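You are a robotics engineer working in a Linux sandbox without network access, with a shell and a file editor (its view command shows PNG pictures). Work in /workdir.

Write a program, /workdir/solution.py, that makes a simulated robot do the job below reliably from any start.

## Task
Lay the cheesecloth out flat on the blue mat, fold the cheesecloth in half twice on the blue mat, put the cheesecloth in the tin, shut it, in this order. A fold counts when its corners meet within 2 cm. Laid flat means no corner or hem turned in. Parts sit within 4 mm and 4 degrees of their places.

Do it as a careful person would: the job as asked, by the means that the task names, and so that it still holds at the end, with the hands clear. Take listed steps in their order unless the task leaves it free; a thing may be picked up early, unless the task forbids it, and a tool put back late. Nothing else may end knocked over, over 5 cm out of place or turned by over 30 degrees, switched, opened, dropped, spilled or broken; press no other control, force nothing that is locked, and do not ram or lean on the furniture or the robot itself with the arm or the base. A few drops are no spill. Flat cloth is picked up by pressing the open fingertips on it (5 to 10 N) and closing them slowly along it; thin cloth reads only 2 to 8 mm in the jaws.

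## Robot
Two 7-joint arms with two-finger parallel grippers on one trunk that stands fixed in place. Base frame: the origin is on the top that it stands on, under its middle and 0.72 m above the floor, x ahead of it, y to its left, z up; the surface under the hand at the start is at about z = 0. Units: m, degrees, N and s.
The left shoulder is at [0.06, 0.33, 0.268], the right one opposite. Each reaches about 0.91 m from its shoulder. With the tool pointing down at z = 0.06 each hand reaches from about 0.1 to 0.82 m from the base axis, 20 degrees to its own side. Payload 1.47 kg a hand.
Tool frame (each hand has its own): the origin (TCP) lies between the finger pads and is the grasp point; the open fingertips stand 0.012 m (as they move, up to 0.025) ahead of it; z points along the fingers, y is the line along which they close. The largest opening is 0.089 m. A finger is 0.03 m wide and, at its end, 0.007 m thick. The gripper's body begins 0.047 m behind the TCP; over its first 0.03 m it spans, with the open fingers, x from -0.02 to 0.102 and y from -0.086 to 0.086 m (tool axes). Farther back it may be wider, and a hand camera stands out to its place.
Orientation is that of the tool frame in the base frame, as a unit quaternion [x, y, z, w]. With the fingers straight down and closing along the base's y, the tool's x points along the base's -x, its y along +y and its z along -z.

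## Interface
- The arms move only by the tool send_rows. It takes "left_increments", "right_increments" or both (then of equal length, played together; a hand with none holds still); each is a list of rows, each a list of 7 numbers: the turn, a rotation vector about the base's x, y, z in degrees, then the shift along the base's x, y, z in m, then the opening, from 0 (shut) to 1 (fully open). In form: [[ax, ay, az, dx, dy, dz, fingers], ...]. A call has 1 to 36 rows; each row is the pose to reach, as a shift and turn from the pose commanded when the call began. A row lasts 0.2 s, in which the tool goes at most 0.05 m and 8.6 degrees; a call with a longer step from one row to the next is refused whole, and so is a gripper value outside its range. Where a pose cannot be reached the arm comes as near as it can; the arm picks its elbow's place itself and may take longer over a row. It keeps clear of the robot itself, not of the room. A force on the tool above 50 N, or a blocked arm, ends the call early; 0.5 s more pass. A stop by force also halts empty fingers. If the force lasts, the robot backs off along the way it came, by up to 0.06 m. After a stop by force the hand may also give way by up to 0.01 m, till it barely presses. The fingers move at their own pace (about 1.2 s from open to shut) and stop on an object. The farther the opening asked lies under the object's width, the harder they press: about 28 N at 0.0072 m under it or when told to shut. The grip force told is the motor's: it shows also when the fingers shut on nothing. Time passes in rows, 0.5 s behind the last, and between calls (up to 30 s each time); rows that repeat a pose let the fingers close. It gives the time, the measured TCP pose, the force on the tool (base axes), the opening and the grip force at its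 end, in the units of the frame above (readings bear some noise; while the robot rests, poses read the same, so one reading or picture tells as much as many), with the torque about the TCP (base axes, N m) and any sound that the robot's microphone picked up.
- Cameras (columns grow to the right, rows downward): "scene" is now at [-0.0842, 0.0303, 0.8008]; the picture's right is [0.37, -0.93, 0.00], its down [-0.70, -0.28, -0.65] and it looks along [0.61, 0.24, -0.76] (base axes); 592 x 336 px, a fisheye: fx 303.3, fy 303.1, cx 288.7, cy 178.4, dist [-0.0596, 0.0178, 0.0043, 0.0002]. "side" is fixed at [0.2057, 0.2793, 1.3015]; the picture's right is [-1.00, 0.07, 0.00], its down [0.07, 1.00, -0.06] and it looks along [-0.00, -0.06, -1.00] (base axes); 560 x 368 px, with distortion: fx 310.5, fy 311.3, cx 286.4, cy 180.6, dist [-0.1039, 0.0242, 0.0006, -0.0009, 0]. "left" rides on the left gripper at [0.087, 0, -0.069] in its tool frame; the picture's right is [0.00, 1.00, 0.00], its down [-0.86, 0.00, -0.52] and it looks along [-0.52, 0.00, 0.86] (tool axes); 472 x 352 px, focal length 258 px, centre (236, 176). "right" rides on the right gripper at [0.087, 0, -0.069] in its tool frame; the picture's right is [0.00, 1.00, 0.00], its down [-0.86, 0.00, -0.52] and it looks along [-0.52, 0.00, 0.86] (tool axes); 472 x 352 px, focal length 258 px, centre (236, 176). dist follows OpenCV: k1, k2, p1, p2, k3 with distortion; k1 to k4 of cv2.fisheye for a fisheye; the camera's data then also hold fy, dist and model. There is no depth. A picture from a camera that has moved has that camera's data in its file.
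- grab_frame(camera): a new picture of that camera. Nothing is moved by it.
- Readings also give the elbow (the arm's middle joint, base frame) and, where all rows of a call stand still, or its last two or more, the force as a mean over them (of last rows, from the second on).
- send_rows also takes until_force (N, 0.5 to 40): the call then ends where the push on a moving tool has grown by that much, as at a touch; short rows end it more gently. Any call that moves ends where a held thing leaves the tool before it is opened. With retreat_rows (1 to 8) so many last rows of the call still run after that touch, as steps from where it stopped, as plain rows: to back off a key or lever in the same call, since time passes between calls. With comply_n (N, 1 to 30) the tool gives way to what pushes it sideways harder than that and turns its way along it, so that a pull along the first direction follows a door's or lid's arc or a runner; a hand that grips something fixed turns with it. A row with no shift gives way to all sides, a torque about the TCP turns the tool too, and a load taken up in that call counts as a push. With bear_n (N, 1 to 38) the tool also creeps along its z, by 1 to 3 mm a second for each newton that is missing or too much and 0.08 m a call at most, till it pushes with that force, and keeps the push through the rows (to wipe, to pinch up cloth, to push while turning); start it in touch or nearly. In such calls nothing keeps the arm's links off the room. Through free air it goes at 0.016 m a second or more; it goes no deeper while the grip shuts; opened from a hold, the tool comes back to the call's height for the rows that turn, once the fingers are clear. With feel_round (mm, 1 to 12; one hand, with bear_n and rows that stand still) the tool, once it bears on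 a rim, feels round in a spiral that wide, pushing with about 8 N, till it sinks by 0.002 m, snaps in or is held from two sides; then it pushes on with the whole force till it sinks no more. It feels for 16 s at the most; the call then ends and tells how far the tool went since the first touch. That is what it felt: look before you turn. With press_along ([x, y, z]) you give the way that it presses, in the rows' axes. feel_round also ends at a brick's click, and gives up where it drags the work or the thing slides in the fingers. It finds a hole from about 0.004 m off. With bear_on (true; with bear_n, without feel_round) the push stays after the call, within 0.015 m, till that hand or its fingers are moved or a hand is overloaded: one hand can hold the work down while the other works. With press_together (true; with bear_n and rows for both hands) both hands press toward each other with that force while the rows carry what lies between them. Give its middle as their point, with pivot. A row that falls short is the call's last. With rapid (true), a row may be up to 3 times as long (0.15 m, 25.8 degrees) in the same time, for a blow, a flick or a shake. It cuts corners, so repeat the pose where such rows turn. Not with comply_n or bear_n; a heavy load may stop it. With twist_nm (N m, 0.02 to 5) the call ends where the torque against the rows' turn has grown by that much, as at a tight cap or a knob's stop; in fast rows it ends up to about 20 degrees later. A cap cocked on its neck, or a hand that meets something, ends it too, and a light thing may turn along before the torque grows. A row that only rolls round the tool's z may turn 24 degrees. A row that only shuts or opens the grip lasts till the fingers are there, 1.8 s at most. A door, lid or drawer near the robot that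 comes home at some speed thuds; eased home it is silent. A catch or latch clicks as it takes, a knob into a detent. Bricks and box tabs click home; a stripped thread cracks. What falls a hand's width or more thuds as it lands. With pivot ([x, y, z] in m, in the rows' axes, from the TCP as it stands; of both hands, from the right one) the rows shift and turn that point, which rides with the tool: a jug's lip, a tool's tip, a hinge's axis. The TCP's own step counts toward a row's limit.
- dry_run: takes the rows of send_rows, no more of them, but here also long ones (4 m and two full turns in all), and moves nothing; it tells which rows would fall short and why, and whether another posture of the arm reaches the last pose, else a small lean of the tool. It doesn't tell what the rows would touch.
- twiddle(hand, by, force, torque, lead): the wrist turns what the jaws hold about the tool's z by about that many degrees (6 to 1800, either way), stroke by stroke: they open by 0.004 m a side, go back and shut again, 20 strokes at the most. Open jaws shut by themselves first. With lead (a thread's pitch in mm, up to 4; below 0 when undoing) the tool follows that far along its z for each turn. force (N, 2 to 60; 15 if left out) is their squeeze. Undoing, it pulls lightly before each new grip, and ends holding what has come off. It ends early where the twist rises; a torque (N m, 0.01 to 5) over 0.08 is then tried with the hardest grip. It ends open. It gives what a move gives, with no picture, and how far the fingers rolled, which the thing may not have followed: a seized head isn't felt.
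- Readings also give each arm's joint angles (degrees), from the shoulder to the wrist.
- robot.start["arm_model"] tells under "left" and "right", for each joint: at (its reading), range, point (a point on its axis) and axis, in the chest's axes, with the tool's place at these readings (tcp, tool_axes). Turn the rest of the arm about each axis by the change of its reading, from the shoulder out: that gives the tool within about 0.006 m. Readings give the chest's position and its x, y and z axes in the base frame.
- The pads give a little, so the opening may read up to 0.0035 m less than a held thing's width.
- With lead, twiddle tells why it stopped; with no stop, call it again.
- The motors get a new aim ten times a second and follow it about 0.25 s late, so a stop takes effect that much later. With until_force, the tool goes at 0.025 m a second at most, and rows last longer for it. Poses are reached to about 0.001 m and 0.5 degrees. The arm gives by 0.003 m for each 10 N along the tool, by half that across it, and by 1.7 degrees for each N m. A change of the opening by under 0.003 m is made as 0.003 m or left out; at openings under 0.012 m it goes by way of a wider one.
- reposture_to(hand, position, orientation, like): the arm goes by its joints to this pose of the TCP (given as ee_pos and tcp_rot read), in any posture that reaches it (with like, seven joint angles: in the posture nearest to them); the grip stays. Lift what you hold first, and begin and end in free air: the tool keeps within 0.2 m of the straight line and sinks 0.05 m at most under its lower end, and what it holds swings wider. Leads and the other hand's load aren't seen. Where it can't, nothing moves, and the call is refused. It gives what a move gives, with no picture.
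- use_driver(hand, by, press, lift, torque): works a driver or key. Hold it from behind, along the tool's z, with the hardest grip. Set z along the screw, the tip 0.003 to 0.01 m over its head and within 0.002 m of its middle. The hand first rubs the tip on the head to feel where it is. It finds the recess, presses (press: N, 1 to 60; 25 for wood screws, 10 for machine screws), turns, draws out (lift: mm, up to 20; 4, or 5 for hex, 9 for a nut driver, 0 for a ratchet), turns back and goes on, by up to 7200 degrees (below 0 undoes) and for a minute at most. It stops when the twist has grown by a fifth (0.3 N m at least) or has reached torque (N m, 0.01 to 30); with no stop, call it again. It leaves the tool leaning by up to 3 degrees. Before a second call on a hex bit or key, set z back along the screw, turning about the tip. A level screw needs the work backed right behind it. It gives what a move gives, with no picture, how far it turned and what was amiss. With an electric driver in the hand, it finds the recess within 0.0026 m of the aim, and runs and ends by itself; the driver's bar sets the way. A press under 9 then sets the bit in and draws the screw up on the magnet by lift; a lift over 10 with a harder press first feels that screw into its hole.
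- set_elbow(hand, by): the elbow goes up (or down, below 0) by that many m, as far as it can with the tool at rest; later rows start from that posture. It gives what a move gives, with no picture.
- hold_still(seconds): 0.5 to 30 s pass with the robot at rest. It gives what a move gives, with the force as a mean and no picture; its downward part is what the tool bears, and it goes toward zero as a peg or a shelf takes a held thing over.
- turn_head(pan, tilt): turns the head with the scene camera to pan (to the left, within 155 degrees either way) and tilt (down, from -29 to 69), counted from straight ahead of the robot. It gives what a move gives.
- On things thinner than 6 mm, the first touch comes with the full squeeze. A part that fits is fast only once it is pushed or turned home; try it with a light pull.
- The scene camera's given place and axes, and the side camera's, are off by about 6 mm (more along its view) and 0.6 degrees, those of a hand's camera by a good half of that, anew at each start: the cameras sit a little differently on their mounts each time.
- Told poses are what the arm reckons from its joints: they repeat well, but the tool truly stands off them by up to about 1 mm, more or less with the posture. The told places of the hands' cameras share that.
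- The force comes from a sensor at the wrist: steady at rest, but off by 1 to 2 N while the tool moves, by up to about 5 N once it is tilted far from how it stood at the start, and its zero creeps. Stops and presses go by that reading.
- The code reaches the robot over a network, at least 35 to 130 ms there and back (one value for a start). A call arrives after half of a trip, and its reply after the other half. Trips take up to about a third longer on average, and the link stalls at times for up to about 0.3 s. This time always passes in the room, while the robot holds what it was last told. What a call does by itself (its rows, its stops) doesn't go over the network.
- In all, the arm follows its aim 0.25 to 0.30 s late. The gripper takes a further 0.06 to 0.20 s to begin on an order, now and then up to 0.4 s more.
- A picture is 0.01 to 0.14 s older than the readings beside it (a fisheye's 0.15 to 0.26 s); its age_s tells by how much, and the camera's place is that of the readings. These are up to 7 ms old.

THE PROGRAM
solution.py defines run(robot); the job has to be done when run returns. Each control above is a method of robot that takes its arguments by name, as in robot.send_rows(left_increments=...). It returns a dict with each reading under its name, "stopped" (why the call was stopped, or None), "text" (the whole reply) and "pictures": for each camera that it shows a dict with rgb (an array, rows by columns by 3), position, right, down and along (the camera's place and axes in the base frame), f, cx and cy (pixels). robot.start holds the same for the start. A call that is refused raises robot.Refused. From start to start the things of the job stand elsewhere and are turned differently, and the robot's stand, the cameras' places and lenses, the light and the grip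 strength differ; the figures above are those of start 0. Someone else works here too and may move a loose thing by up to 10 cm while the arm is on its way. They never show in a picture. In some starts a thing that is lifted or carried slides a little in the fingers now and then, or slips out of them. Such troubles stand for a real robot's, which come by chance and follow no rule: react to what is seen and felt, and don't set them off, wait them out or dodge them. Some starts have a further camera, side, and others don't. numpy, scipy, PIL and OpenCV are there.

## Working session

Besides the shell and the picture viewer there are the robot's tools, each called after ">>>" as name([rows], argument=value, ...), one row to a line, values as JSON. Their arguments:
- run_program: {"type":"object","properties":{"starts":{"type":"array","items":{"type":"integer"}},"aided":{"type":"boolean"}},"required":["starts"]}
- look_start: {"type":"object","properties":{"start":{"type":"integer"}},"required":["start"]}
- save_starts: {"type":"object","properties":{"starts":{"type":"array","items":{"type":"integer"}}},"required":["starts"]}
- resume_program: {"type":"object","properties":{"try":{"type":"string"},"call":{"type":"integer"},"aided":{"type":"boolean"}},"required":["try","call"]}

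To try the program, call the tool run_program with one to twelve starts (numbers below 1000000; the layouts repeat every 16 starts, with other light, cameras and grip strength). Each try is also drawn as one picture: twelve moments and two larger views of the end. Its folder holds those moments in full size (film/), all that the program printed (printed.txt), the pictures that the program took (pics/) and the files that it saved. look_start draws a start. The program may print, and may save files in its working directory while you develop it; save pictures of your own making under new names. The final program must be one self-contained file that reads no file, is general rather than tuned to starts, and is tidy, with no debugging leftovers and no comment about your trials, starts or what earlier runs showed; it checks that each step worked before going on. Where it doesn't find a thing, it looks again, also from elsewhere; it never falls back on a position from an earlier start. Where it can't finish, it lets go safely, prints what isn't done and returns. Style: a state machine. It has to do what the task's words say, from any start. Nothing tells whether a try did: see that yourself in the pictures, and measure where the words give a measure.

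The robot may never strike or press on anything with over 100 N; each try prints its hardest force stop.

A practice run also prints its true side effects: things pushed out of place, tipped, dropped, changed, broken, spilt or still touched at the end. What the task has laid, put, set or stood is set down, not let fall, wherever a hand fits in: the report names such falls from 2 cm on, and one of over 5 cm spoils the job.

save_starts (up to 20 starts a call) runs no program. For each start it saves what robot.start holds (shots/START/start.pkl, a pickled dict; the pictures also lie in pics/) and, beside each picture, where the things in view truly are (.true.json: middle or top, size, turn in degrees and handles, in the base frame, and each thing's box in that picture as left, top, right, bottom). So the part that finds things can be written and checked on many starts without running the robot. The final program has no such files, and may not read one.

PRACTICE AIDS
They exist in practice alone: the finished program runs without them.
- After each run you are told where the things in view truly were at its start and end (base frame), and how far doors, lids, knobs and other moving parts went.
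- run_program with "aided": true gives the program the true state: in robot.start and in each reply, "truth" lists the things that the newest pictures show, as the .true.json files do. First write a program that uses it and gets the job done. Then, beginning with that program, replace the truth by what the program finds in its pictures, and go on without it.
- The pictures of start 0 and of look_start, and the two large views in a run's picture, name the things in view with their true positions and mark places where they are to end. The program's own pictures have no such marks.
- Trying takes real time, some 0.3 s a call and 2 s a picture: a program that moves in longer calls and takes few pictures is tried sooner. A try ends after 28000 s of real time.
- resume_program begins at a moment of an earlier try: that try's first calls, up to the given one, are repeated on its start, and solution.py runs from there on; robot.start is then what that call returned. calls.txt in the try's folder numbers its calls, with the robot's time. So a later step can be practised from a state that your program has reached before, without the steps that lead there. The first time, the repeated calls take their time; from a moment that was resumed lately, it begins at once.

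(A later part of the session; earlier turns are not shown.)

```bash
cd /workdir; sed -n 381,740p src/d_job.py
```

```text
        """Takes that corner too. Unless the hands then hold the ends of a diagonal, the one with the poorer hold lets go."""
        body, fingers, first = self.body, self.fingers, self.holder
        second, held = OTHER[first], body.pose(first).tips[:2]

        def trailing(cloth):
            farthest = cloth.edge[np.argmax(np.linalg.norm(cloth.edge - held, axis=1))]
            return self.corner_spot(second, cloth.corner_toward(direction(farthest - held)))

        self.take_second(second, held - [0, 0.3 * SIDES[first]], [-180, -180 + 45 * SIDES[second]], trailing)
        span = float(np.clip(length(body.pose(second).tips[:2] - held), 0.2, 0.3))
        fingers.carry(fingers.abreast(0.38, self.aside(), 0.26, span, self.facing_yaws()))
        span = fingers.stretch(0.42 - span)
        right_suits = abs(wrap(fingers.twist['right'] - 135)) < 30
        if right_suits and span > DIAGONAL_SPAN:
            return self.halve
        self.handovers += 1
        if self.handovers > 6:
            raise Setback('no two opposite corners were found')
        keep_right = right_suits and fingers.cornered['right'] and span > CLOTH_SIDE - 0.01 and self.handovers % 3
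        self.holder = 'right' if keep_right else second
        fingers.let_go([OTHER[self.holder]])
        body.park(OTHER[self.holder])
        return self.draw_out

    def aside(self):
        """The y at which the triangle is laid, its side corner clear of the mat's rim."""
        return min(0.0, self.scene.mat_low[1] - 0.03)

    def facing_yaws(self):
        return {h: self.fingers.yaw_for(h, -90 * side, *((x, self.aside() + 0.18 * side) for x in (0.18, self.scene.edge_x)))
                for h, side in SIDES.items()}

    def halve(self):
        """Lays the cloth down as a triangle, one side corner standing out toward the robot."""
        body, fingers, edge_x = self.body, self.fingers, self.scene.edge_x
        start, end, y, yaws = max(0.175, edge_x - 0.31), edge_x - 0.025, self.aside(), self.facing_yaws()
        span = length(body.pose('left').tips - body.pose('right').tips) - 0.015
        fingers.carry(fingers.abreast(start, y, 0.26, span, yaws), wait=2)
        fingers.carry(fingers.abreast(start + 0.16, y, 0.07, span, yaws), fingers.abreast(end, y, 0.012, span, yaws), speed=0.15)
        fingers.let_go(['left'])
        return self.take_side_corner

    def take_side_corner(self):
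        held = self.body.pose('right').tips[:2]
        self.take_second('left', held + [-0.15, 0.17], [-180, -135, -225], lambda cloth: Spot.at_corner(cloth.corner_toward(unit(180)), 0))
        return self.lay

    def lay(self):
        """With two neighbouring corners held: lets the cloth hang, then draws it over the table's edge onto the mat."""
        body, fingers, scene, ahead = self.body, self.fingers, self.scene, unit(0)
        foot, drop, beyond = SHOULDER['left'], CLOTH_SIDE - 0.02, scene.edge_x + 0.04
        end, y = max(scene.mat_high[0] - 0.022 - drop, foot[0] + 0.08), scene.mat_low[1] + 0.175
        beside_foot = math.sqrt(max(0, 0.104 ** 2 - (end - foot[0]) ** 2))
        if abs(y + HEM_SPAN / 2 - foot[1]) < beside_foot:
            y = foot[1] + beside_foot - HEM_SPAN / 2
        yaws = {h: fingers.yaw_for(h, -45 * sign, (0.25, y + 0.11 * sign), (beyond, y + 0.11 * sign)) for h, sign in SIDES.items()}
        here = {hand: body.pose(hand) for hand in HANDS}
        span = min(length(here['left'].tips - here['right'].tips), CLOTH_SIDE - 0.11)
        hang = fingers.abreast(scene.edge_x - 0.08, y - 0.05, 0.29, span, yaws, ahead)
        fingers.carry({h: body.eased(h, (2 * here[h].tips + hang[h].tips) / 3 + 0.06 * UP, (2 * here[h].yaw + yaws[h]) / 3)
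                       for h in HANDS}, hang)
        span = fingers.stretch(0.10) - 0.006
        if abs(span - HEM_SPAN) > 0.025:
            raise Setback('the hands do not hold the ends of one hem')

        def at(x, z):
            return fingers.abreast(x, y, z, span, yaws, ahead)

        fingers.carry(at(beyond, drop + 0.035), at(beyond, drop - 0.035), wait=2)
        fingers.carry(at(scene.edge_x - 0.07, 0.11), at(end + 0.08, 0.045), at(end + 0.02, 0.028), speed=0.12)
        fingers.carry({h: pose.moved(0.014 * math.sin(math.radians(length(pose.lean))) * UP)
                       for h, pose in at(end, MAT_TOP + 0.006).items()}, speed=0.05)
        self.stage, self.cloth_at, self.mends = LAID, np.array([end + drop / 2, y]), 0
        fingers.rub({h: unit(-90 * sign) for h, sign in SIDES.items()}, 0.0, PINCH, 3)
        body.withdraw(HANDS)
        return self.assess

    def mend(self):
        """Kneads the place where the laid cloth falls short of a square; that rolls out a corner or a hem that is turned in."""
        cloth, box, (place, lack) = self.cloth, self.cloth.box(), self.cloth.bluntest()
        axes, self.mends = (unit(box.yaw), unit(box.yaw + 90)), self.mends + 1
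        out = direction(sum(axis * np.sign(axis @ lack) for axis in axes if abs(axis @ lack) > 0.45 * length(lack)))
        if length(lack) < 0.015:
            out = axes[1] * np.sign(axes[1] @ unit(-45)) * (1 if self.mends < 4 else -1)
            place = cloth.rim(box.middle, out)
        elif length(place - SHOULDER['left']) < 0.17:
            out = max(axes, key=lambda axis: abs(axis[1]))
            out = out * np.sign(out[1])
        edge = cloth.rim(place + unit(heading(out) + 90) * np.clip(0.15 * cross(out, cloth.middle - place), -0.016, 0.016), out)
        hand = 'right' if place[1] < box.middle[1] else 'left'
        self.body.park(OTHER[hand])
        self.fingers.knead(hand, edge - 0.075 * out, out, [0.75, 0.15, 0.95])
        return self.assess

    # ---- folding

    def fold_once(self):
        """Lifts the cloth by its middle line, so that both halves hang together, and lays them down one on the other."""
        fingers, scene, ahead = self.fingers, self.scene, unit(0)
        tips = self.square_tips()
        middles = {h: tips[far] + direction(tips[near] - tips[far]) * 0.146 for h, near, far in (('left', 0, 3), ('right', 1, 2))}
        across = direction(middles['left'] - middles['right'])
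        along = unit(heading(across) - 90)
        self.body.park('right')
        if not fingers.pinch({h: Spot(self.cloth.rim(middles[h], sign * across) - sign * across * PINCH_IN, along, -90, heading(along))
                              for h, sign in SIDES.items()}):
            raise Setback('a hem was missed')
        self.stage, y = FOLDED_ONCE, scene.mat_low[1] + 0.175
        x, middle_x = min(scene.mat_high[0], 0.47) + 0.05, max(tips[:, 0].mean(), 0.3)
        yaws = {h: fingers.yaw_for(h, 0, (middle_x, y + 0.14 * sign), (x, y + 0.14 * sign)) for h, sign in SIDES.items()}
        fingers.carry(fingers.abreast(middle_x, y, 0.16, CLOTH_SIDE - 0.05, yaws, ahead), speed=0.12)
        span = fingers.stretch(0.06) - 0.008
        fingers.carry(fingers.abreast(x, y, 0.155, span, yaws, ahead), wait=2)
        fingers.carry(*(fingers.abreast(x - back, y, z, span, yaws, ahead) for back, z in ((0.06, 0.105), (0.16, 0.04), (0.2, 0.015))),
                      speed=0.1)
        fingers.let_go(HANDS)
        self.cloth_at = np.array([x - 0.145, y])
        return self.assess

    def fold_twice(self):
        """Turns the strip's right end over onto its left end, the left hand at its far corner and the right hand at its near one.
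        The hands lean apart, which keeps the arms clear of each other."""
        body, fingers, scene, box = self.body, self.fingers, self.scene, self.cloth.box()
        along = unit(90 + wrap(box.yaw - 90, 180))
        ahead, flap = unit(heading(along) - 90), (STRIP_TAKE - 0.003) * along
        right_end, left_end = self.cloth.rim(box.middle, -along), self.cloth.rim(box.middle, along)
        far, near = self.cloth.by_corner(right_end, -along, ahead, 0.017), self.cloth.by_corner(right_end, -along, -ahead, 0.012)
        target = self.cloth.by_corner(left_end, along, ahead, 0.015)
        body.go('left', body.eased('left', [*(far + 0.2 * along), 0.1], -180))
        down = fingers.scoop({'left': Spot(far, along, -180, 90), 'right': Spot(near, along, 0, 90)}, {'right': 14 * ahead})
        fingers.check_layers(down, along, 0.009, 0.68, -along)
        start, beside = down['left'].tips[:2], (down['right'].tips - down['left'].tips)[:2] @ ahead * ahead

        def at(place, z, left_pitch, right_pitch, opening=0.0):
            """Both hands, with the left one's right fingertip at the place."""
            poses = {'left': Pose.tips_at([*place, z], down['left'].yaw, left_pitch * along - 4 * ahead),
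                     'right': Pose.tips_at([*(place + beside), z + 0.005], down['right'].yaw, right_pitch * along + 13 * ahead)}
            return {h: pose.moved(pose.rot.apply([0, -SIDES[h] * opening * JAW / 2, 0])) for h, pose in poses.items()}

        self.stage, self.cloth_at, self.loose_end = FOLDED_TWICE, target - 0.075 * along - 0.06 * ahead, target
        landing = target - flap
        fingers.carry(at((start + landing) / 2, 0.085, -10, 8), at(landing - 0.05 * along, 0.07, -12, 12), speed=0.1)
        cloth = scene.cloth('left', scene.camera('left'))
        with suppress(Setback):
            seen = cloth.by_corner(target, along, ahead, 0.015) if cloth else target
            target = seen if length(seen - target) < 0.02 else target
        landing, openings = target - flap, np.array([0.12, 0.24, 0.36, 0.45, 0.45])
        fingers.carry(at(landing - 0.01 * along, 0.04, -8, 14), at(landing, 0.014, 0, 15), speed=0.08, wait=1)
        body.play({h: [at(landing, 0.014, 9 * o, 15 + 11 * o, o)[h] for o in openings] for h in HANDS}, dict.fromkeys(HANDS, openings))
        body.move(at(target + 0.012 * along, 0.012, 4, 22, 0.45), speed=0.04)
        body.move(at(target + 0.006 * along, 0.06, 0, 22, 0.45))
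        body.move({'right': body.pose('right').moved([0, -0.25, 0.04])}, may_lean=True)
        fingers.smooth(target + 0.012 * ahead, direction(along + ahead))
        return self.assess

    # ---- the tin

    def stow(self):
        """Takes the packet by its four loose corners, so that none can shift, and lays it down along the tin's diagonal."""
        body, fingers, scene, box = self.body, self.fingers, self.scene, self.cloth.box()
        self.tin = scene.find_tin(self.tin)
        out = unit(wrap(box.yaw, 90) + 45)
        down = fingers.gather(box, out, self.cloth.rim(box.corner_toward(out), out))
        fingers.check_layers(down, -out, 0.02, 0.8)
        here, self.loose_end = down['left'], None
        fingers.carry({'left': body.eased('left', [*(here.tips[:2] - out * 0.1), 0.245], here.yaw)}, speed=0.1)

        def over_tin(offset, z, lean=-10):
            way, yaw = unit(self.tin.yaw + 45), here.yaw + wrap(self.tin.yaw + 45 - heading(out))
            return {'left': body.eased('left', [*(self.tin.middle + way * offset), z], yaw, lean=lean * way, spare=0.4)}

        for offset in (-0.04, -0.08, 0.0, -0.04):
            fingers.carry(over_tin(offset, 0.265, 15), speed=0.12, wait=1)
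            last, self.tin = self.tin, scene.follow_tin(scene.camera('left'), self.tin) or self.tin
            if self.tin is not last and length(self.tin.middle - last.middle) < 0.01:
                break
        else:
            raise Setback('the tin is not in sight')
        fingers.carry(over_tin(-0.095, 0.257), speed=0.12, wait=3)
        fingers.carry(*(over_tin(*step) for step in ((-0.095, 0.202), (-0.06, 0.152), (0.018, 0.075), (0.06, 0.04), (0.074, 0.014))), speed=0.08)
        fingers.release(['left'], 0.8)
        self.stage = STOWED
        body.withdraw(['left'])
        return self.settle

    def see_stowed(self):
        scene = self.scene
        self.tin = scene.find_tin(self.tin)
        cloth = scene.cloth_in_tin(scene.camera('left'), self.tin)
        box = cloth and cloth.box()
        if not cloth or cloth.area < 0.88 * box.length * box.width or box.width < CLOTH_SIDE / 2 - 0.02 or cloth.crease() > 0.035:
            self.stage = HEAP
            raise Setback('the packet does not lie folded in the tin')
        return cloth

    def settle(self):
        """Strokes out the pleat that the grip has left in the packet's corner."""
        cloth, diagonal = self.see_stowed(), unit(self.tin.yaw + 45)
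        self.fingers.smooth(cloth.tip_toward(diagonal), diagonal)
        return self.check_stowed

    def check_stowed(self):
        self.see_stowed()
        return self.take_lid

    def fetch_back(self):
        """Brings a cloth that lies badly in or on the tin back to the table."""
        body, fingers, scene = self.body, self.fingers, self.scene
        self.stage = HEAP
        body.park('right')
        tin = self.tin = scene.find_tin(self.tin)
        cloth = scene.cloth_in_tin(scene.camera('left'), tin)
        if cloth is None:
            raise Setback('the cloth is not in sight')
        place = tin.middle + np.clip(cloth.middle - tin.middle, -0.04, 0.04)
        if not fingers.pinch({'left': Spot(place, unit(tin.yaw + 90), -180, 0)}):
            raise Setback('the cloth was missed')
        self.cloth_at = np.array([scene.edge_x - 0.17, scene.mat_low[1] + 0.05])
        fingers.carry(*({'left': body.eased('left', p, -180)} for p in ([*place, 0.33], [*self.cloth_at, 0.33], [*self.cloth_at, 0.03])))
        fingers.let_go(['left'])
        return self.assess

    def take_lid(self):
        """Feels down to the lid astride its handle and grips that."""
        body, scene = self.body, self.scene
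        lid = self.lid = scene.find_lid(self.lid)
        yaw = -155 + wrap(lid.yaw + 155, 180)
        pose = body.eased('left', [*lid.middle, lid.top], yaw, unit(yaw), spare=0.1)
        body.hover({'left': pose}, 0.45, 0.06)
        bars = scene.bars(scene.shelf_view(scene.camera('left'), lid.top + 0.02))
        if not any(abs(cross(bar.middle - lid.middle, unit(lid.yaw))) < 0.006 and length(bar.middle - lid.middle) < 0.02 for bar in bars):
            raise Setback('the lid is not where it was')
        body.move({'left': pose.moved(0.012 * UP)}, speed=0.1)
        if not body.move({'left': pose.moved(-0.016 * UP)}, speed=0.02, until_force=4):
            raise Setback('the lid was not felt')
        body.move({'left': body.pose('left').moved(0.005 * UP)})
        body.set_grips({'left': 0.0})
        if not 0.006 < body.gap('left') < 0.02:
            body.set_grips({'left': 0.45})
            raise Setback('the handle was missed')
        self.lid_hold = body.pose('left').tips[2] - (lid.top if self.covers(lid) else LID_TOP), pose.lean @ unit(yaw)
        if self.covers(lid):
            raise Setback('the lid has to be put on anew')
        self.lid_place = replace(lid, yaw=yaw)
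        return self.shut

    def covers(self, lid):
        return self.lid_place is not None and length(lid.middle - self.tin.middle) < TIN_SIDE - 0.02

    def lid_pose(self, middle, yaw, top):
        """The pose that has the held lid level at that place."""
        above, lean = self.lid_hold
        return Pose.tips_at([*middle, top + above], yaw, unit(yaw) * lean)

    def carry_lid(self, middle, yaw, top):
        """Takes the lid over the tin's rim to a place and lowers it till it touches; tells whether it got as low as it should."""
        body, here, high = self.body, self.body.pose('left'), LID_SHUT + 0.035
        between = (here.tips[:2] + middle) / 2 + [0, 0.12 * length(here.tips[:2] - middle)]
        body.move({'left': [self.lid_pose(here.tips[:2], here.yaw, high), self.lid_pose(between, (here.yaw + yaw) / 2, high),
                            self.lid_pose(middle, yaw, high), self.lid_pose(middle, yaw, top + 0.024)]}, speed=0.12)
        if body.gap('left') < 0.006:
            raise Setback('the lid has slipped out')
        body.move({'left': self.lid_pose(middle, yaw, top - 0.008)}, speed=0.02, until_force=6)
        return body.pose('left').tips[2] - self.lid_hold[0] < top + 0.005

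    def let_lid_go(self):
        self.body.set_grips({'left': 0.45})
        self.lid_hold = None
        self.body.withdraw(['left'])

    def shut(self):
        body, tin = self.body, self.tin
        yaw = (-90 if body.pose('left').yaw > -200 else -270) + tin.yaw
        if not self.carry_lid(tin.middle, yaw, LID_SHUT):
            raise Setback('the lid does not go down over the rim')
        self.lid = replace(self.lid, middle=tin.middle)
        self.let_lid_go()
        return self.check_shut

    def check_shut(self):
        lid = self.lid = self.scene.find_lid(self.lid)
        if not self.covers(lid):
            return self.check_stowed
        if length(lid.middle - self.tin.middle) > 0.005 or abs(wrap(lid.yaw - self.tin.yaw, 90)) > 3 or lid.top > LID_SHUT + 0.007:
            return self.take_lid
        self.stage = SHUT
        print('The cloth lies folded in the shut tin.')
        return None

    # ---- setbacks

    def free_hands(self):
        """Sets down what the hands hold and lifts them clear."""
        body, fingers = self.body, self.fingers
        holding = [hand for hand in HANDS if fingers.holds(hand)]
        for hand in HANDS:
            if hand not in holding and (body.pose(hand).tips[2] < 0.12 or body.close_together()):
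                body.withdraw([hand])
        if self.lid_hold:
            if holding:
                self.carry_lid(self.lid_place.middle, self.lid_place.yaw, LID_TOP)
                self.lid = self.lid_place
            self.let_lid_go()
        elif holding:
            for hand in set(HANDS) - set(holding):
                if body.pose(hand).tips[2] > 0.05:
                    body.park(hand)
            here = {hand: body.pose(hand) for hand in holding}
            middle = np.mean([pose.tips for pose in here.values()], axis=0)
            low = middle[2] < 0.04 and middle[0] < self.scene.edge_x and middle[1] < self.scene.mat_high[1]
            place = middle[:2] if low else np.array([self.scene.edge_x - 0.16, np.clip(middle[1], -0.1, self.scene.mat_low[1] + 0.15)])
            heights = [0.015] if low else [max(middle[2], 0.2), 0.03]
            body.move({h: [body.eased(h, [*(p.tips[:2] - middle[:2] + place), z], p.yaw, lean=p.lean * body.close_together())
                           for z in heights] for h, p in here.items()},
                      may_lean=True)
            self.cloth_at = place
            fingers.let_go(holding)

    def free_hands_plainly(self):
        """The last resort, which no limit of the arms' postures bars: over the table, down to a touch, open, and up."""
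        body = self.body
        for hand in HANDS:
            if self.fingers.holds(hand):
                here = body.pose(hand)
                over = here.moved([min(0, self.scene.edge_x - 0.1 - here.tips[0]), 0, 0])
                body.play(body.route({hand: [over, over.moved((0.015 - here.tips[2]) * UP)]}, 0.1, 38), until_force=6)
                body.set_grips({hand: 0.45})
        self.lid_hold = None
        body.play(body.route({h: body.pose(h).moved(max(0, 0.15 - body.pose(h).tips[2]) * UP) for h in HANDS}, 0.15, 38))

    def clear(self):
        try:
            self.free_hands()
        except Setback as setback:
            print(f'free_hands: {setback}')
            self.free_hands_plainly()

    def recover(self):
        self.clear()
        if not self.surveyed:
            return self.survey
        return self.assess if self.stage < STOWED else self.check_shut

    def give_up(self):
        print('Not done: ' + ', '.join(STEPS[self.stage:]))
        with suppress(Setback):
            self.clear()
        return None


def run(robot):
    Job(robot).run()
```

```bash
cd /workdir; cat src/z_dev.py src/x21.py; cat dev/res.sh; cat dev/t36.py; cat dev/t33.py; cat dev/mock.py
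```

```text
import time, pickle, os, traceback, builtins, re, functools
np.set_printoptions(precision=4, suppress=True, linewidth=200)
T0 = time.time()
def log(*a):
    with open('log.txt', 'a') as F: builtins.print(*a, file=F)
def print(*a):
    log('PRINT', *a); builtins.print(*a)
def start_no(): return int(re.search(r'start(\d+)', os.getcwd()).group(1))
def truth(body, name, key=None):
    for t in body.now.get('truth') or []:
        if t['name'] == name and (key is None or key in t): return t
STATE = ['']
_call = Body.call
_n = [0]
def call(self, control, **a):
    t = self.now['time']
    r = _call(self, control, **a)
    extra = [l[:200] for l in r['text'].split('\n') if l and not l.startswith(('time', 'left_', 'right_', 'chest', 'head', 'right joints', 'left joints', 'taken', 'hardest', 'stops so'))]
    who = '<'.join(f.name for f in traceback.extract_stack()[-2:-8:-1] if f.name not in ('play', '<module>', 'wrapped', 'run'))
    with open('moves.txt', 'a') as F:
        builtins.print(f"{self.now['time']:.1f} +{self.now['time']-t:.1f} {control} {who}", *[f"| {h[0]} {self.pose(h).tips} {self.pose(h).yaw:.0f} {self.pose(h).lean.round(0)} g{self.gap(h)*1e3:.1f} J{np.array(self.joints(h)).round(0).astype(int).tolist()} F{self.now[h+'_ft_force']}" for h in HANDS if h + '_increments' in a or a.get('hand') == h], *extra, file=F)
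    if extra and control != 'dry_run' and 'as much as was asked' not in str(extra): log(f"{self.now['time']:.1f} note", extra)
    if control == 'grab_frame':
        _n[0] += 1
        job = JOB[0]
        extra = dict(mount=job.scene.mount.get(a['camera']), wood=job.scene.wood.get(a['camera']), edge_x=job.scene.edge_x, mat=(job.scene.mat_low, job.scene.mat_high))
        pickle.dump((r['pictures'][a['camera']], {k: v for k, v in self.now.items() if k not in ('pictures', 'arm_model')}, extra), open(f"p{_n[0]:03d}_{STATE[0]}_{a['camera']}.pkl", 'wb'))
        c = truth(self, 'cheesecloth') or {}
        l, t = truth(self, 'tin lid') or {}, truth(self, 'tin', 'centre') or {}
        if STATE[0] in ('take_lid', 'shut', 'check_shut') or 'lid' in STATE[0]: log(f"{self.now['time']:.1f} pic {_n[0]} {STATE[0]} lid {l.get('centre')} {l.get('yaw')} {l.get('tilt')} tin {t.get('centre')} {t.get('yaw')}")
        elif STATE[0] != 'survey': log(f"{self.now['time']:.1f} pic {_n[0]} {STATE[0]} own {c.get('own_corners')} open {c.get('lies_open')} top {c.get('top_z')}")
    return r
Body.call = call
JOB = [None]
Corner.__repr__ = lambda s: f'C({s.tip} ang {s.angle:.0f} out {heading(s.out):.0f} run {s.runs[0]*1e3:.0f},{s.runs[1]*1e3:.0f} sc {s.score:.2f})'
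Box.__repr__ = lambda s: f'B({s.middle} yaw {s.yaw:.1f} {s.length:.4f} x {s.width:.4f} top {s.top:.4f})'
def hook(cls, name, before=None, after=None):
    f = getattr(cls, name)
    @functools.wraps(f)
    def wrapped(self, *a, **k):
        if before: before(self, *a)
        r = f(self, *a, **k)
        if after: after(self, r, *a)
        return r
    setattr(cls, name, wrapped)
def snap(tag, cam):
    s = STATE[0]; STATE[0] = tag; JOB[0].body.picture(cam); STATE[0] = s
for _name in ('survey assess take_heap draw_out take_trailing_corner halve take_side_corner lay mend fold_once fold_twice stow settle check_stowed fetch_back take_lid shut check_shut recover give_up').split():
    def _b(self, _name=_name): STATE[0] = _name; log(f"{self.body.now['time']:.1f} == {_name} (stage {self.stage}; call {len(open('moves.txt').readlines()) if os.path.exists('moves.txt') else 0})")
    if hasattr(Job, _name): hook(Job, _name, _b)
def _cloth(self, c, *a):
    if c is None: return log('     no cloth')
    b = c.box(); y = wrap(b.yaw, 90); tips = np.array([c.tip_toward(unit(y + t)) for t in (135, -135, -45, 45)])
    log(f'     {b} fill {c.area/b.length/b.width:.3f} sight {c.in_sight.mean():.2f} sides {np.linalg.norm(tips - np.roll(tips, 1, 0), axis=1).round(3)}')
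    if JOB[0].stage == HEAP:
        for x in c.corners[:3]: log('    ', x)
hook(Scene, 'cloth', after=_cloth); hook(Scene, 'cloth_in_tin', after=_cloth)
hook(Scene, 'calibrate', after=lambda s, r, h, *a: log('     calib', h, r, (s.mount[h][:3] * 1e3).round(1), np.degrees(s.mount[h][3:]).round(2), 'wood', round(s.wood[h], 3), 'edge', s.edge_x))
hook(Scene, 'spot_tin', after=lambda s, r, *a: log('     tin', r)); hook(Scene, 'spot_lid', after=lambda s, r, *a: log('     lid', r))
hook(Fingers, 'stretch', after=lambda s, r, *a: log(f'     span {r:.3f}'))
hook(Fingers, 'pinch', after=lambda s, r, spots: log('     pinch', {h: s.body.gap(h) for h in spots}))
hook(Fingers, 'scoop', after=lambda s, r, *a: [log('     scoop', s.body.gap(h), h, p.tips) for h, p in r.items()])
hook(Body, 'apart', after=lambda s, r, rows: (lambda m: m < 0.05 and log(f'     room {m:.3f}'))(min(l.room_to(r_) for l, r_ in zip(*(rows.get(h, [s.pose(h)] * len(next(iter(rows.values())))) for h in HANDS)))))
hook(Job, '__init__', after=lambda s, r, *a: (JOB.__setitem__(0, s), setup(s)))
_run = run
def run(robot):
    try: _run(robot)
    except Exception: log(traceback.format_exc()); print(traceback.format_exc()[-400:])
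    print(STATE, round(time.time() - T0))
exec(open('/workdir/src/z_exp.py').read())
N = start_no()
def setup(job):
    rec = job.recover
    def recover():
        return None if time.time() - T0 > 1300 else rec()
    job.recover = recover
    if N % 6: job.take_lid = lambda: None
def late(): return STATE[0] in ('fold_twice', 'stow', 'settle')
hook(Job, 'fold_twice', before=lambda s: own('strip'), after=lambda s, r: own('folded'))
hook(Fingers, 'smooth', before=lambda s, *a: own('presmooth'))
hook(Fingers, 'rub', after=lambda s, r, ways, a, b, *_: (late() or STATE[0] == 'mend') and own('rub ' + ''.join(h[0] for h in ways)))
hook(Fingers, 'release', after=lambda s, r, *a: STATE[0] in ('fold_once', 'fold_twice', 'stow') and own('freed'))
hook(Job, 'check_stowed', before=lambda s: own('stowed'))
hook(Scene, 'follow_tin', after=lambda s, r, *a: log('     follow', r))
hook(Cloth, 'crease', after=lambda s, r: log(f'     crease {r:.3f} blunt {length(s.bluntest()[1]):.3f}'))
for d in "$@"; do echo "=== $d"; grep -E "^RES|^PRINT [a-z_]+:" $d/log.txt | sed -E -e 's/hand \[[^]]*\] \[[^]]* (0\.[0-9]+) *\]/z\1/' -e 's/ -?[0-9.]+ \[[^]]*\]$//' -e 's/^RES //' -e 's/, /,/g' ; done
from load import *
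for d in sorted(glob.glob('/workdir/runs/049_*')+glob.glob('/workdir/runs/050_*')):
    for f in sorted(glob.glob(d+'/p0*_stow_left.pkl')):
        s,h,cam,now=load(f); pos=np.array(now['left_ee_pos'])
        if now['left_finger_gap']>0.08 and pos[2]<0.1:
            out=Rotation.from_quat(now['left_tcp_rot']).apply([1,0,0])[:2]; cl=s.cloth('left',cam)
            along,across=(cl.edge-pos[:2])@out,cross(out,cl.edge-pos[:2])
            for depth in np.arange(0.0,-0.05,-0.001):
                b=across[along>depth]
                if b.size and np.ptp(b)>0.082: break
            place=pos[:2]+out*(depth+0.015)+unit(heading(out)+90)*(b.max()+b.min())/2
            c=np.array(tr(now,'cheesecloth')['own_corners'])
            print(d[14:],'shift',round((depth+0.015)*1e3),round((b.max()+b.min())*500),(np.c_[(c[:,:2]-place)@out,cross(out,c[:,:2]-place)]*1e3).round().astype(int).tolist(), 'seen tip',round((along.max()-depth-0.015)*1e3)); break
from load import *
for d in sorted(glob.glob('/workdir/runs/049_*')+glob.glob('/workdir/runs/050_*')+glob.glob('/workdir/runs/05[1-9]_*')):
    fs=sorted(glob.glob(d+'/p0*_stow_left.pkl')); prev=None
    P=[(f,pickle.load(open(f,'rb'))[1]) for f in fs]
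    for i,(f,now) in enumerate(P):
        pos=np.array(now['left_ee_pos'])
        if now['left_finger_gap']>0.08 and pos[2]<0.1:
            rot=Rotation.from_quat(now['left_tcp_rot']); out=rot.apply([1,0,0])[:2]; side=unit(heading(out)+90)
            c=np.array(tr(now,'cheesecloth')['own_corners']); 
            rel=lambda c: np.c_[(c[:,:2]-pos[:2])@out,(c[:,:2]-pos[:2])@side,c[:,2]]*1e3
            s=f'{d[14:]} {rel(c).round().astype(int).tolist()}'
            if i+1<len(P) and P[i+1][1]['left_finger_gap']<0.02:
                n2=P[i+1][1]; c2=np.array(tr(n2,'cheesecloth')['own_corners']); s+=f" g{n2['left_finger_gap']} z {(c2[:,2]*1e3).round()}"
                if i+2<len(P): s+=f" {(np.array(tr(P[i+2][1],'cheesecloth')['own_corners'])[:,2]*1e3).round()}"
                sc,h,cam,_=load(P[i+1][0]); v=sc.view('left',cam,0.004,pos[:2]-0.1,pos[:2]+0.1); al,ac=v.offsets(pos[:2],heading(out))
                m=opened((v.blue>0.1)&(v.blue<0.3)&v.seen,2)&(np.abs(ac)<0.012); s+=f' far {al[m].max()*1e3 if m.any() else -99:.0f} seen {al[v.seen&(np.abs(ac)<0.005)].min()*1e3:.0f}'
            print(s.replace(', ',','))
"""kinematic stand-in for the robot: draws rough pictures, checks that the program runs"""
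import sys,pickle,os,numpy as np,glob,json,types,cv2
from scipy.spatial.transform import Rotation
src=open('/workdir/solution.py').read()
n=int(sys.argv[1]); os.makedirs(f'/tmp/mock/000_start{n}',exist_ok=True); os.chdir(f'/tmp/mock/000_start{n}')
for f in glob.glob('*'): os.remove(f)
mod=types.ModuleType('sol'); sys.modules['sol']=mod; G=mod.__dict__; exec(src,G)
T={}
for f in glob.glob(f'/workdir/shots/{n%16}/pics/*.true.json'):
    for t in json.load(open(f))['things']: T.setdefault(t['name'],{}).update(t)
U=G['unit']; m=np.array(T['blue mat']['top'][:2]); far=m[0]+0.19
tin=m+[0.077,0.34]
LID={'c':np.array(T['tin lid']['centre'][:2]) if 'tin lid' in T else np.array([0.05,0.62]),'yaw':T.get('tin lid',{}).get('yaw',30),'top':0.018}
class R:
    class Refused(Exception): pass
    def __init__(s):
        s.start=pickle.load(open(f'/workdir/shots/{n%16}/start.pkl','rb')); s.start['truth']=[{'name':'cheesecloth','own_corners':[[*(tin+0.07),0.01]]*4,'centre':[0,0,0]}]
        s.now=dict(s.start); s.m={h:G['ArmModel'](h,s.start['arm_model'][h],np.array(s.start['chest position'])) for h in G['HANDS']}
    def rep(s,dt,stopped=None): s.now['time']+=dt; return {**s.now,'text':'','stopped':stopped,'pictures':{}}
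    def set(s,h,p,r,like=None):
        P=types.SimpleNamespace(pos=p,rot=r); s.now[h+'_joint angles']=s.m[h].solve(like or s.now[h+'_joint angles'],P,8)[0].tolist()
        s.now[h+'_ee_pos']=p.tolist(); s.now[h+'_tcp_rot']=r.as_quat().tolist()
    def send_rows(s,**a):
        st=G['STATE'][0]; stopped=None
        for h in G['HANDS']:
            rows=a.get(h+'_increments')
            if not rows: continue
            if 'until_force' in a: rows=rows[:max(1,len(rows)*(1 if st=='lay' else 2)//3)]; stopped='touch'
            assert len(rows)<=36; p0=np.array(s.now[h+'_ee_pos']); r0=Rotation.from_quat(s.now[h+'_tcp_rot']); last=(p0,r0)
            for row in rows:
                p,r=p0+row[3:6],Rotation.from_rotvec(row[:3],degrees=True)*r0
                assert np.linalg.norm(p-last[0])<=0.05 and np.degrees((r*last[1].inv()).magnitude())<=8.6 and 0<=row[6]<=1,row
                s.set(h,p,r); last=(p,r); s.now[h+'_finger_gap']=max(0.011 if st in('take_lid','shut') else 0.003,row[6]*0.0887)
            k=len(rows)
        return s.rep(k*0.2+0.6,stopped)
    def hold_still(s,seconds): return s.rep(seconds)
    def reposture_to(s,hand,position,orientation,like): s.set(hand,np.array(position),Rotation.from_quat(orientation),like); return s.rep(3)
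    def grab_frame(s,camera):
        r=s.rep(0.1); job=G['JOB'][0]; st=G['STATE'][0]
        rot=Rotation.from_quat(s.now[camera+'_tcp_rot']); cam=dict(position=np.array(s.now[camera+'_ee_pos'])+rot.apply([0.087,0,-0.069]),right=rot.apply([0,1,0]),down=rot.apply([-0.856,0,-0.517]),along=rot.apply([-0.517,0,0.856]),f=258.4,cx=236,cy=176)
        v,u=np.mgrid[:352*2,:472*2]; px=np.c_[u.ravel(),v.ravel()]/2-0.25; img=np.zeros((len(px),3),np.uint8); img[:]=(120,120,125)
        def poly(p,c,z=0.003):
            q=G['on_level'](cam,px,z); p=np.array(p); s_=np.array([G['cross'](b-a,q-a) for a,b in zip(p,np.roll(p,-1,0))])
            img[((s_>0).all(0)|(s_<0).all(0))]=c
        sq=np.array([[1,1],[-1,1],[-1,-1],[1,-1]]); rs=lambda c,y,a,b: c+(sq*[a,b])@np.array([U(y),U(y+90)])
        poly(rs([far+.03-1,0],0,1,2),(170,140,95),0); poly(m+sq*[0.19,0.2],(55,85,150))
        x=np.clip(far-0.12,0.32,0.38); A=np.array(T['cheesecloth']['own_corners'][3][:2]); d=G['heading'](A-T['cheesecloth']['centre'][:2])
        c=np.array([max(far-0.022-0.149,0.16+0.125),m[1]-0.025])
        shape={'take_trailing_corner':np.array([[x,-0.27],[x+0.09,0.0],[x,0.09],[x-0.09,0]]),
          'take_side_corner':np.array([[far,-0.21],[far,0.18],[far-0.21,-0.02]])}.get(st)
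        if shape is None: shape=[np.array([A,A+0.11*U(d+135),A+0.2*U(d+160),A+0.22*U(d+180),A+0.2*U(d+200),A+0.11*U(d+225)]),c+sq*0.149,[min(far,.47)-.088,c[1]]+sq*[0.077,0.149],[min(far,.47)-.095,m[1]-0.08]+sq*0.076,0][min(job.stage,3)]
        intin=st in('settle','check_stowed','take_lid','shut','check_shut')
        if not intin and not (st in('fold_twice','stow') and s.now['left_finger_gap']<0.01 and (st=='stow' or job.stage==2)): poly(shape,(190,180,140),0.004)
        poly(tin+sq*0.107,(175,178,185),0.05)
        if intin: poly(tin+sq*0.076,(190,180,140),0.014)
        L=LID if st!='check_shut' else {'c':tin,'yaw':90,'top':0.053}
        poly(rs(L['c'],L['yaw'],.112,.112),(175,178,185),L['top']); poly(rs(L['c'],L['yaw'],.04,.007),(30,70,160),L['top']+0.02)
        cam['rgb']=cv2.resize(img.reshape(704,944,3),(472,352),interpolation=cv2.INTER_AREA); r['pictures']={camera:cam}
        return r
G['run'](R())
```

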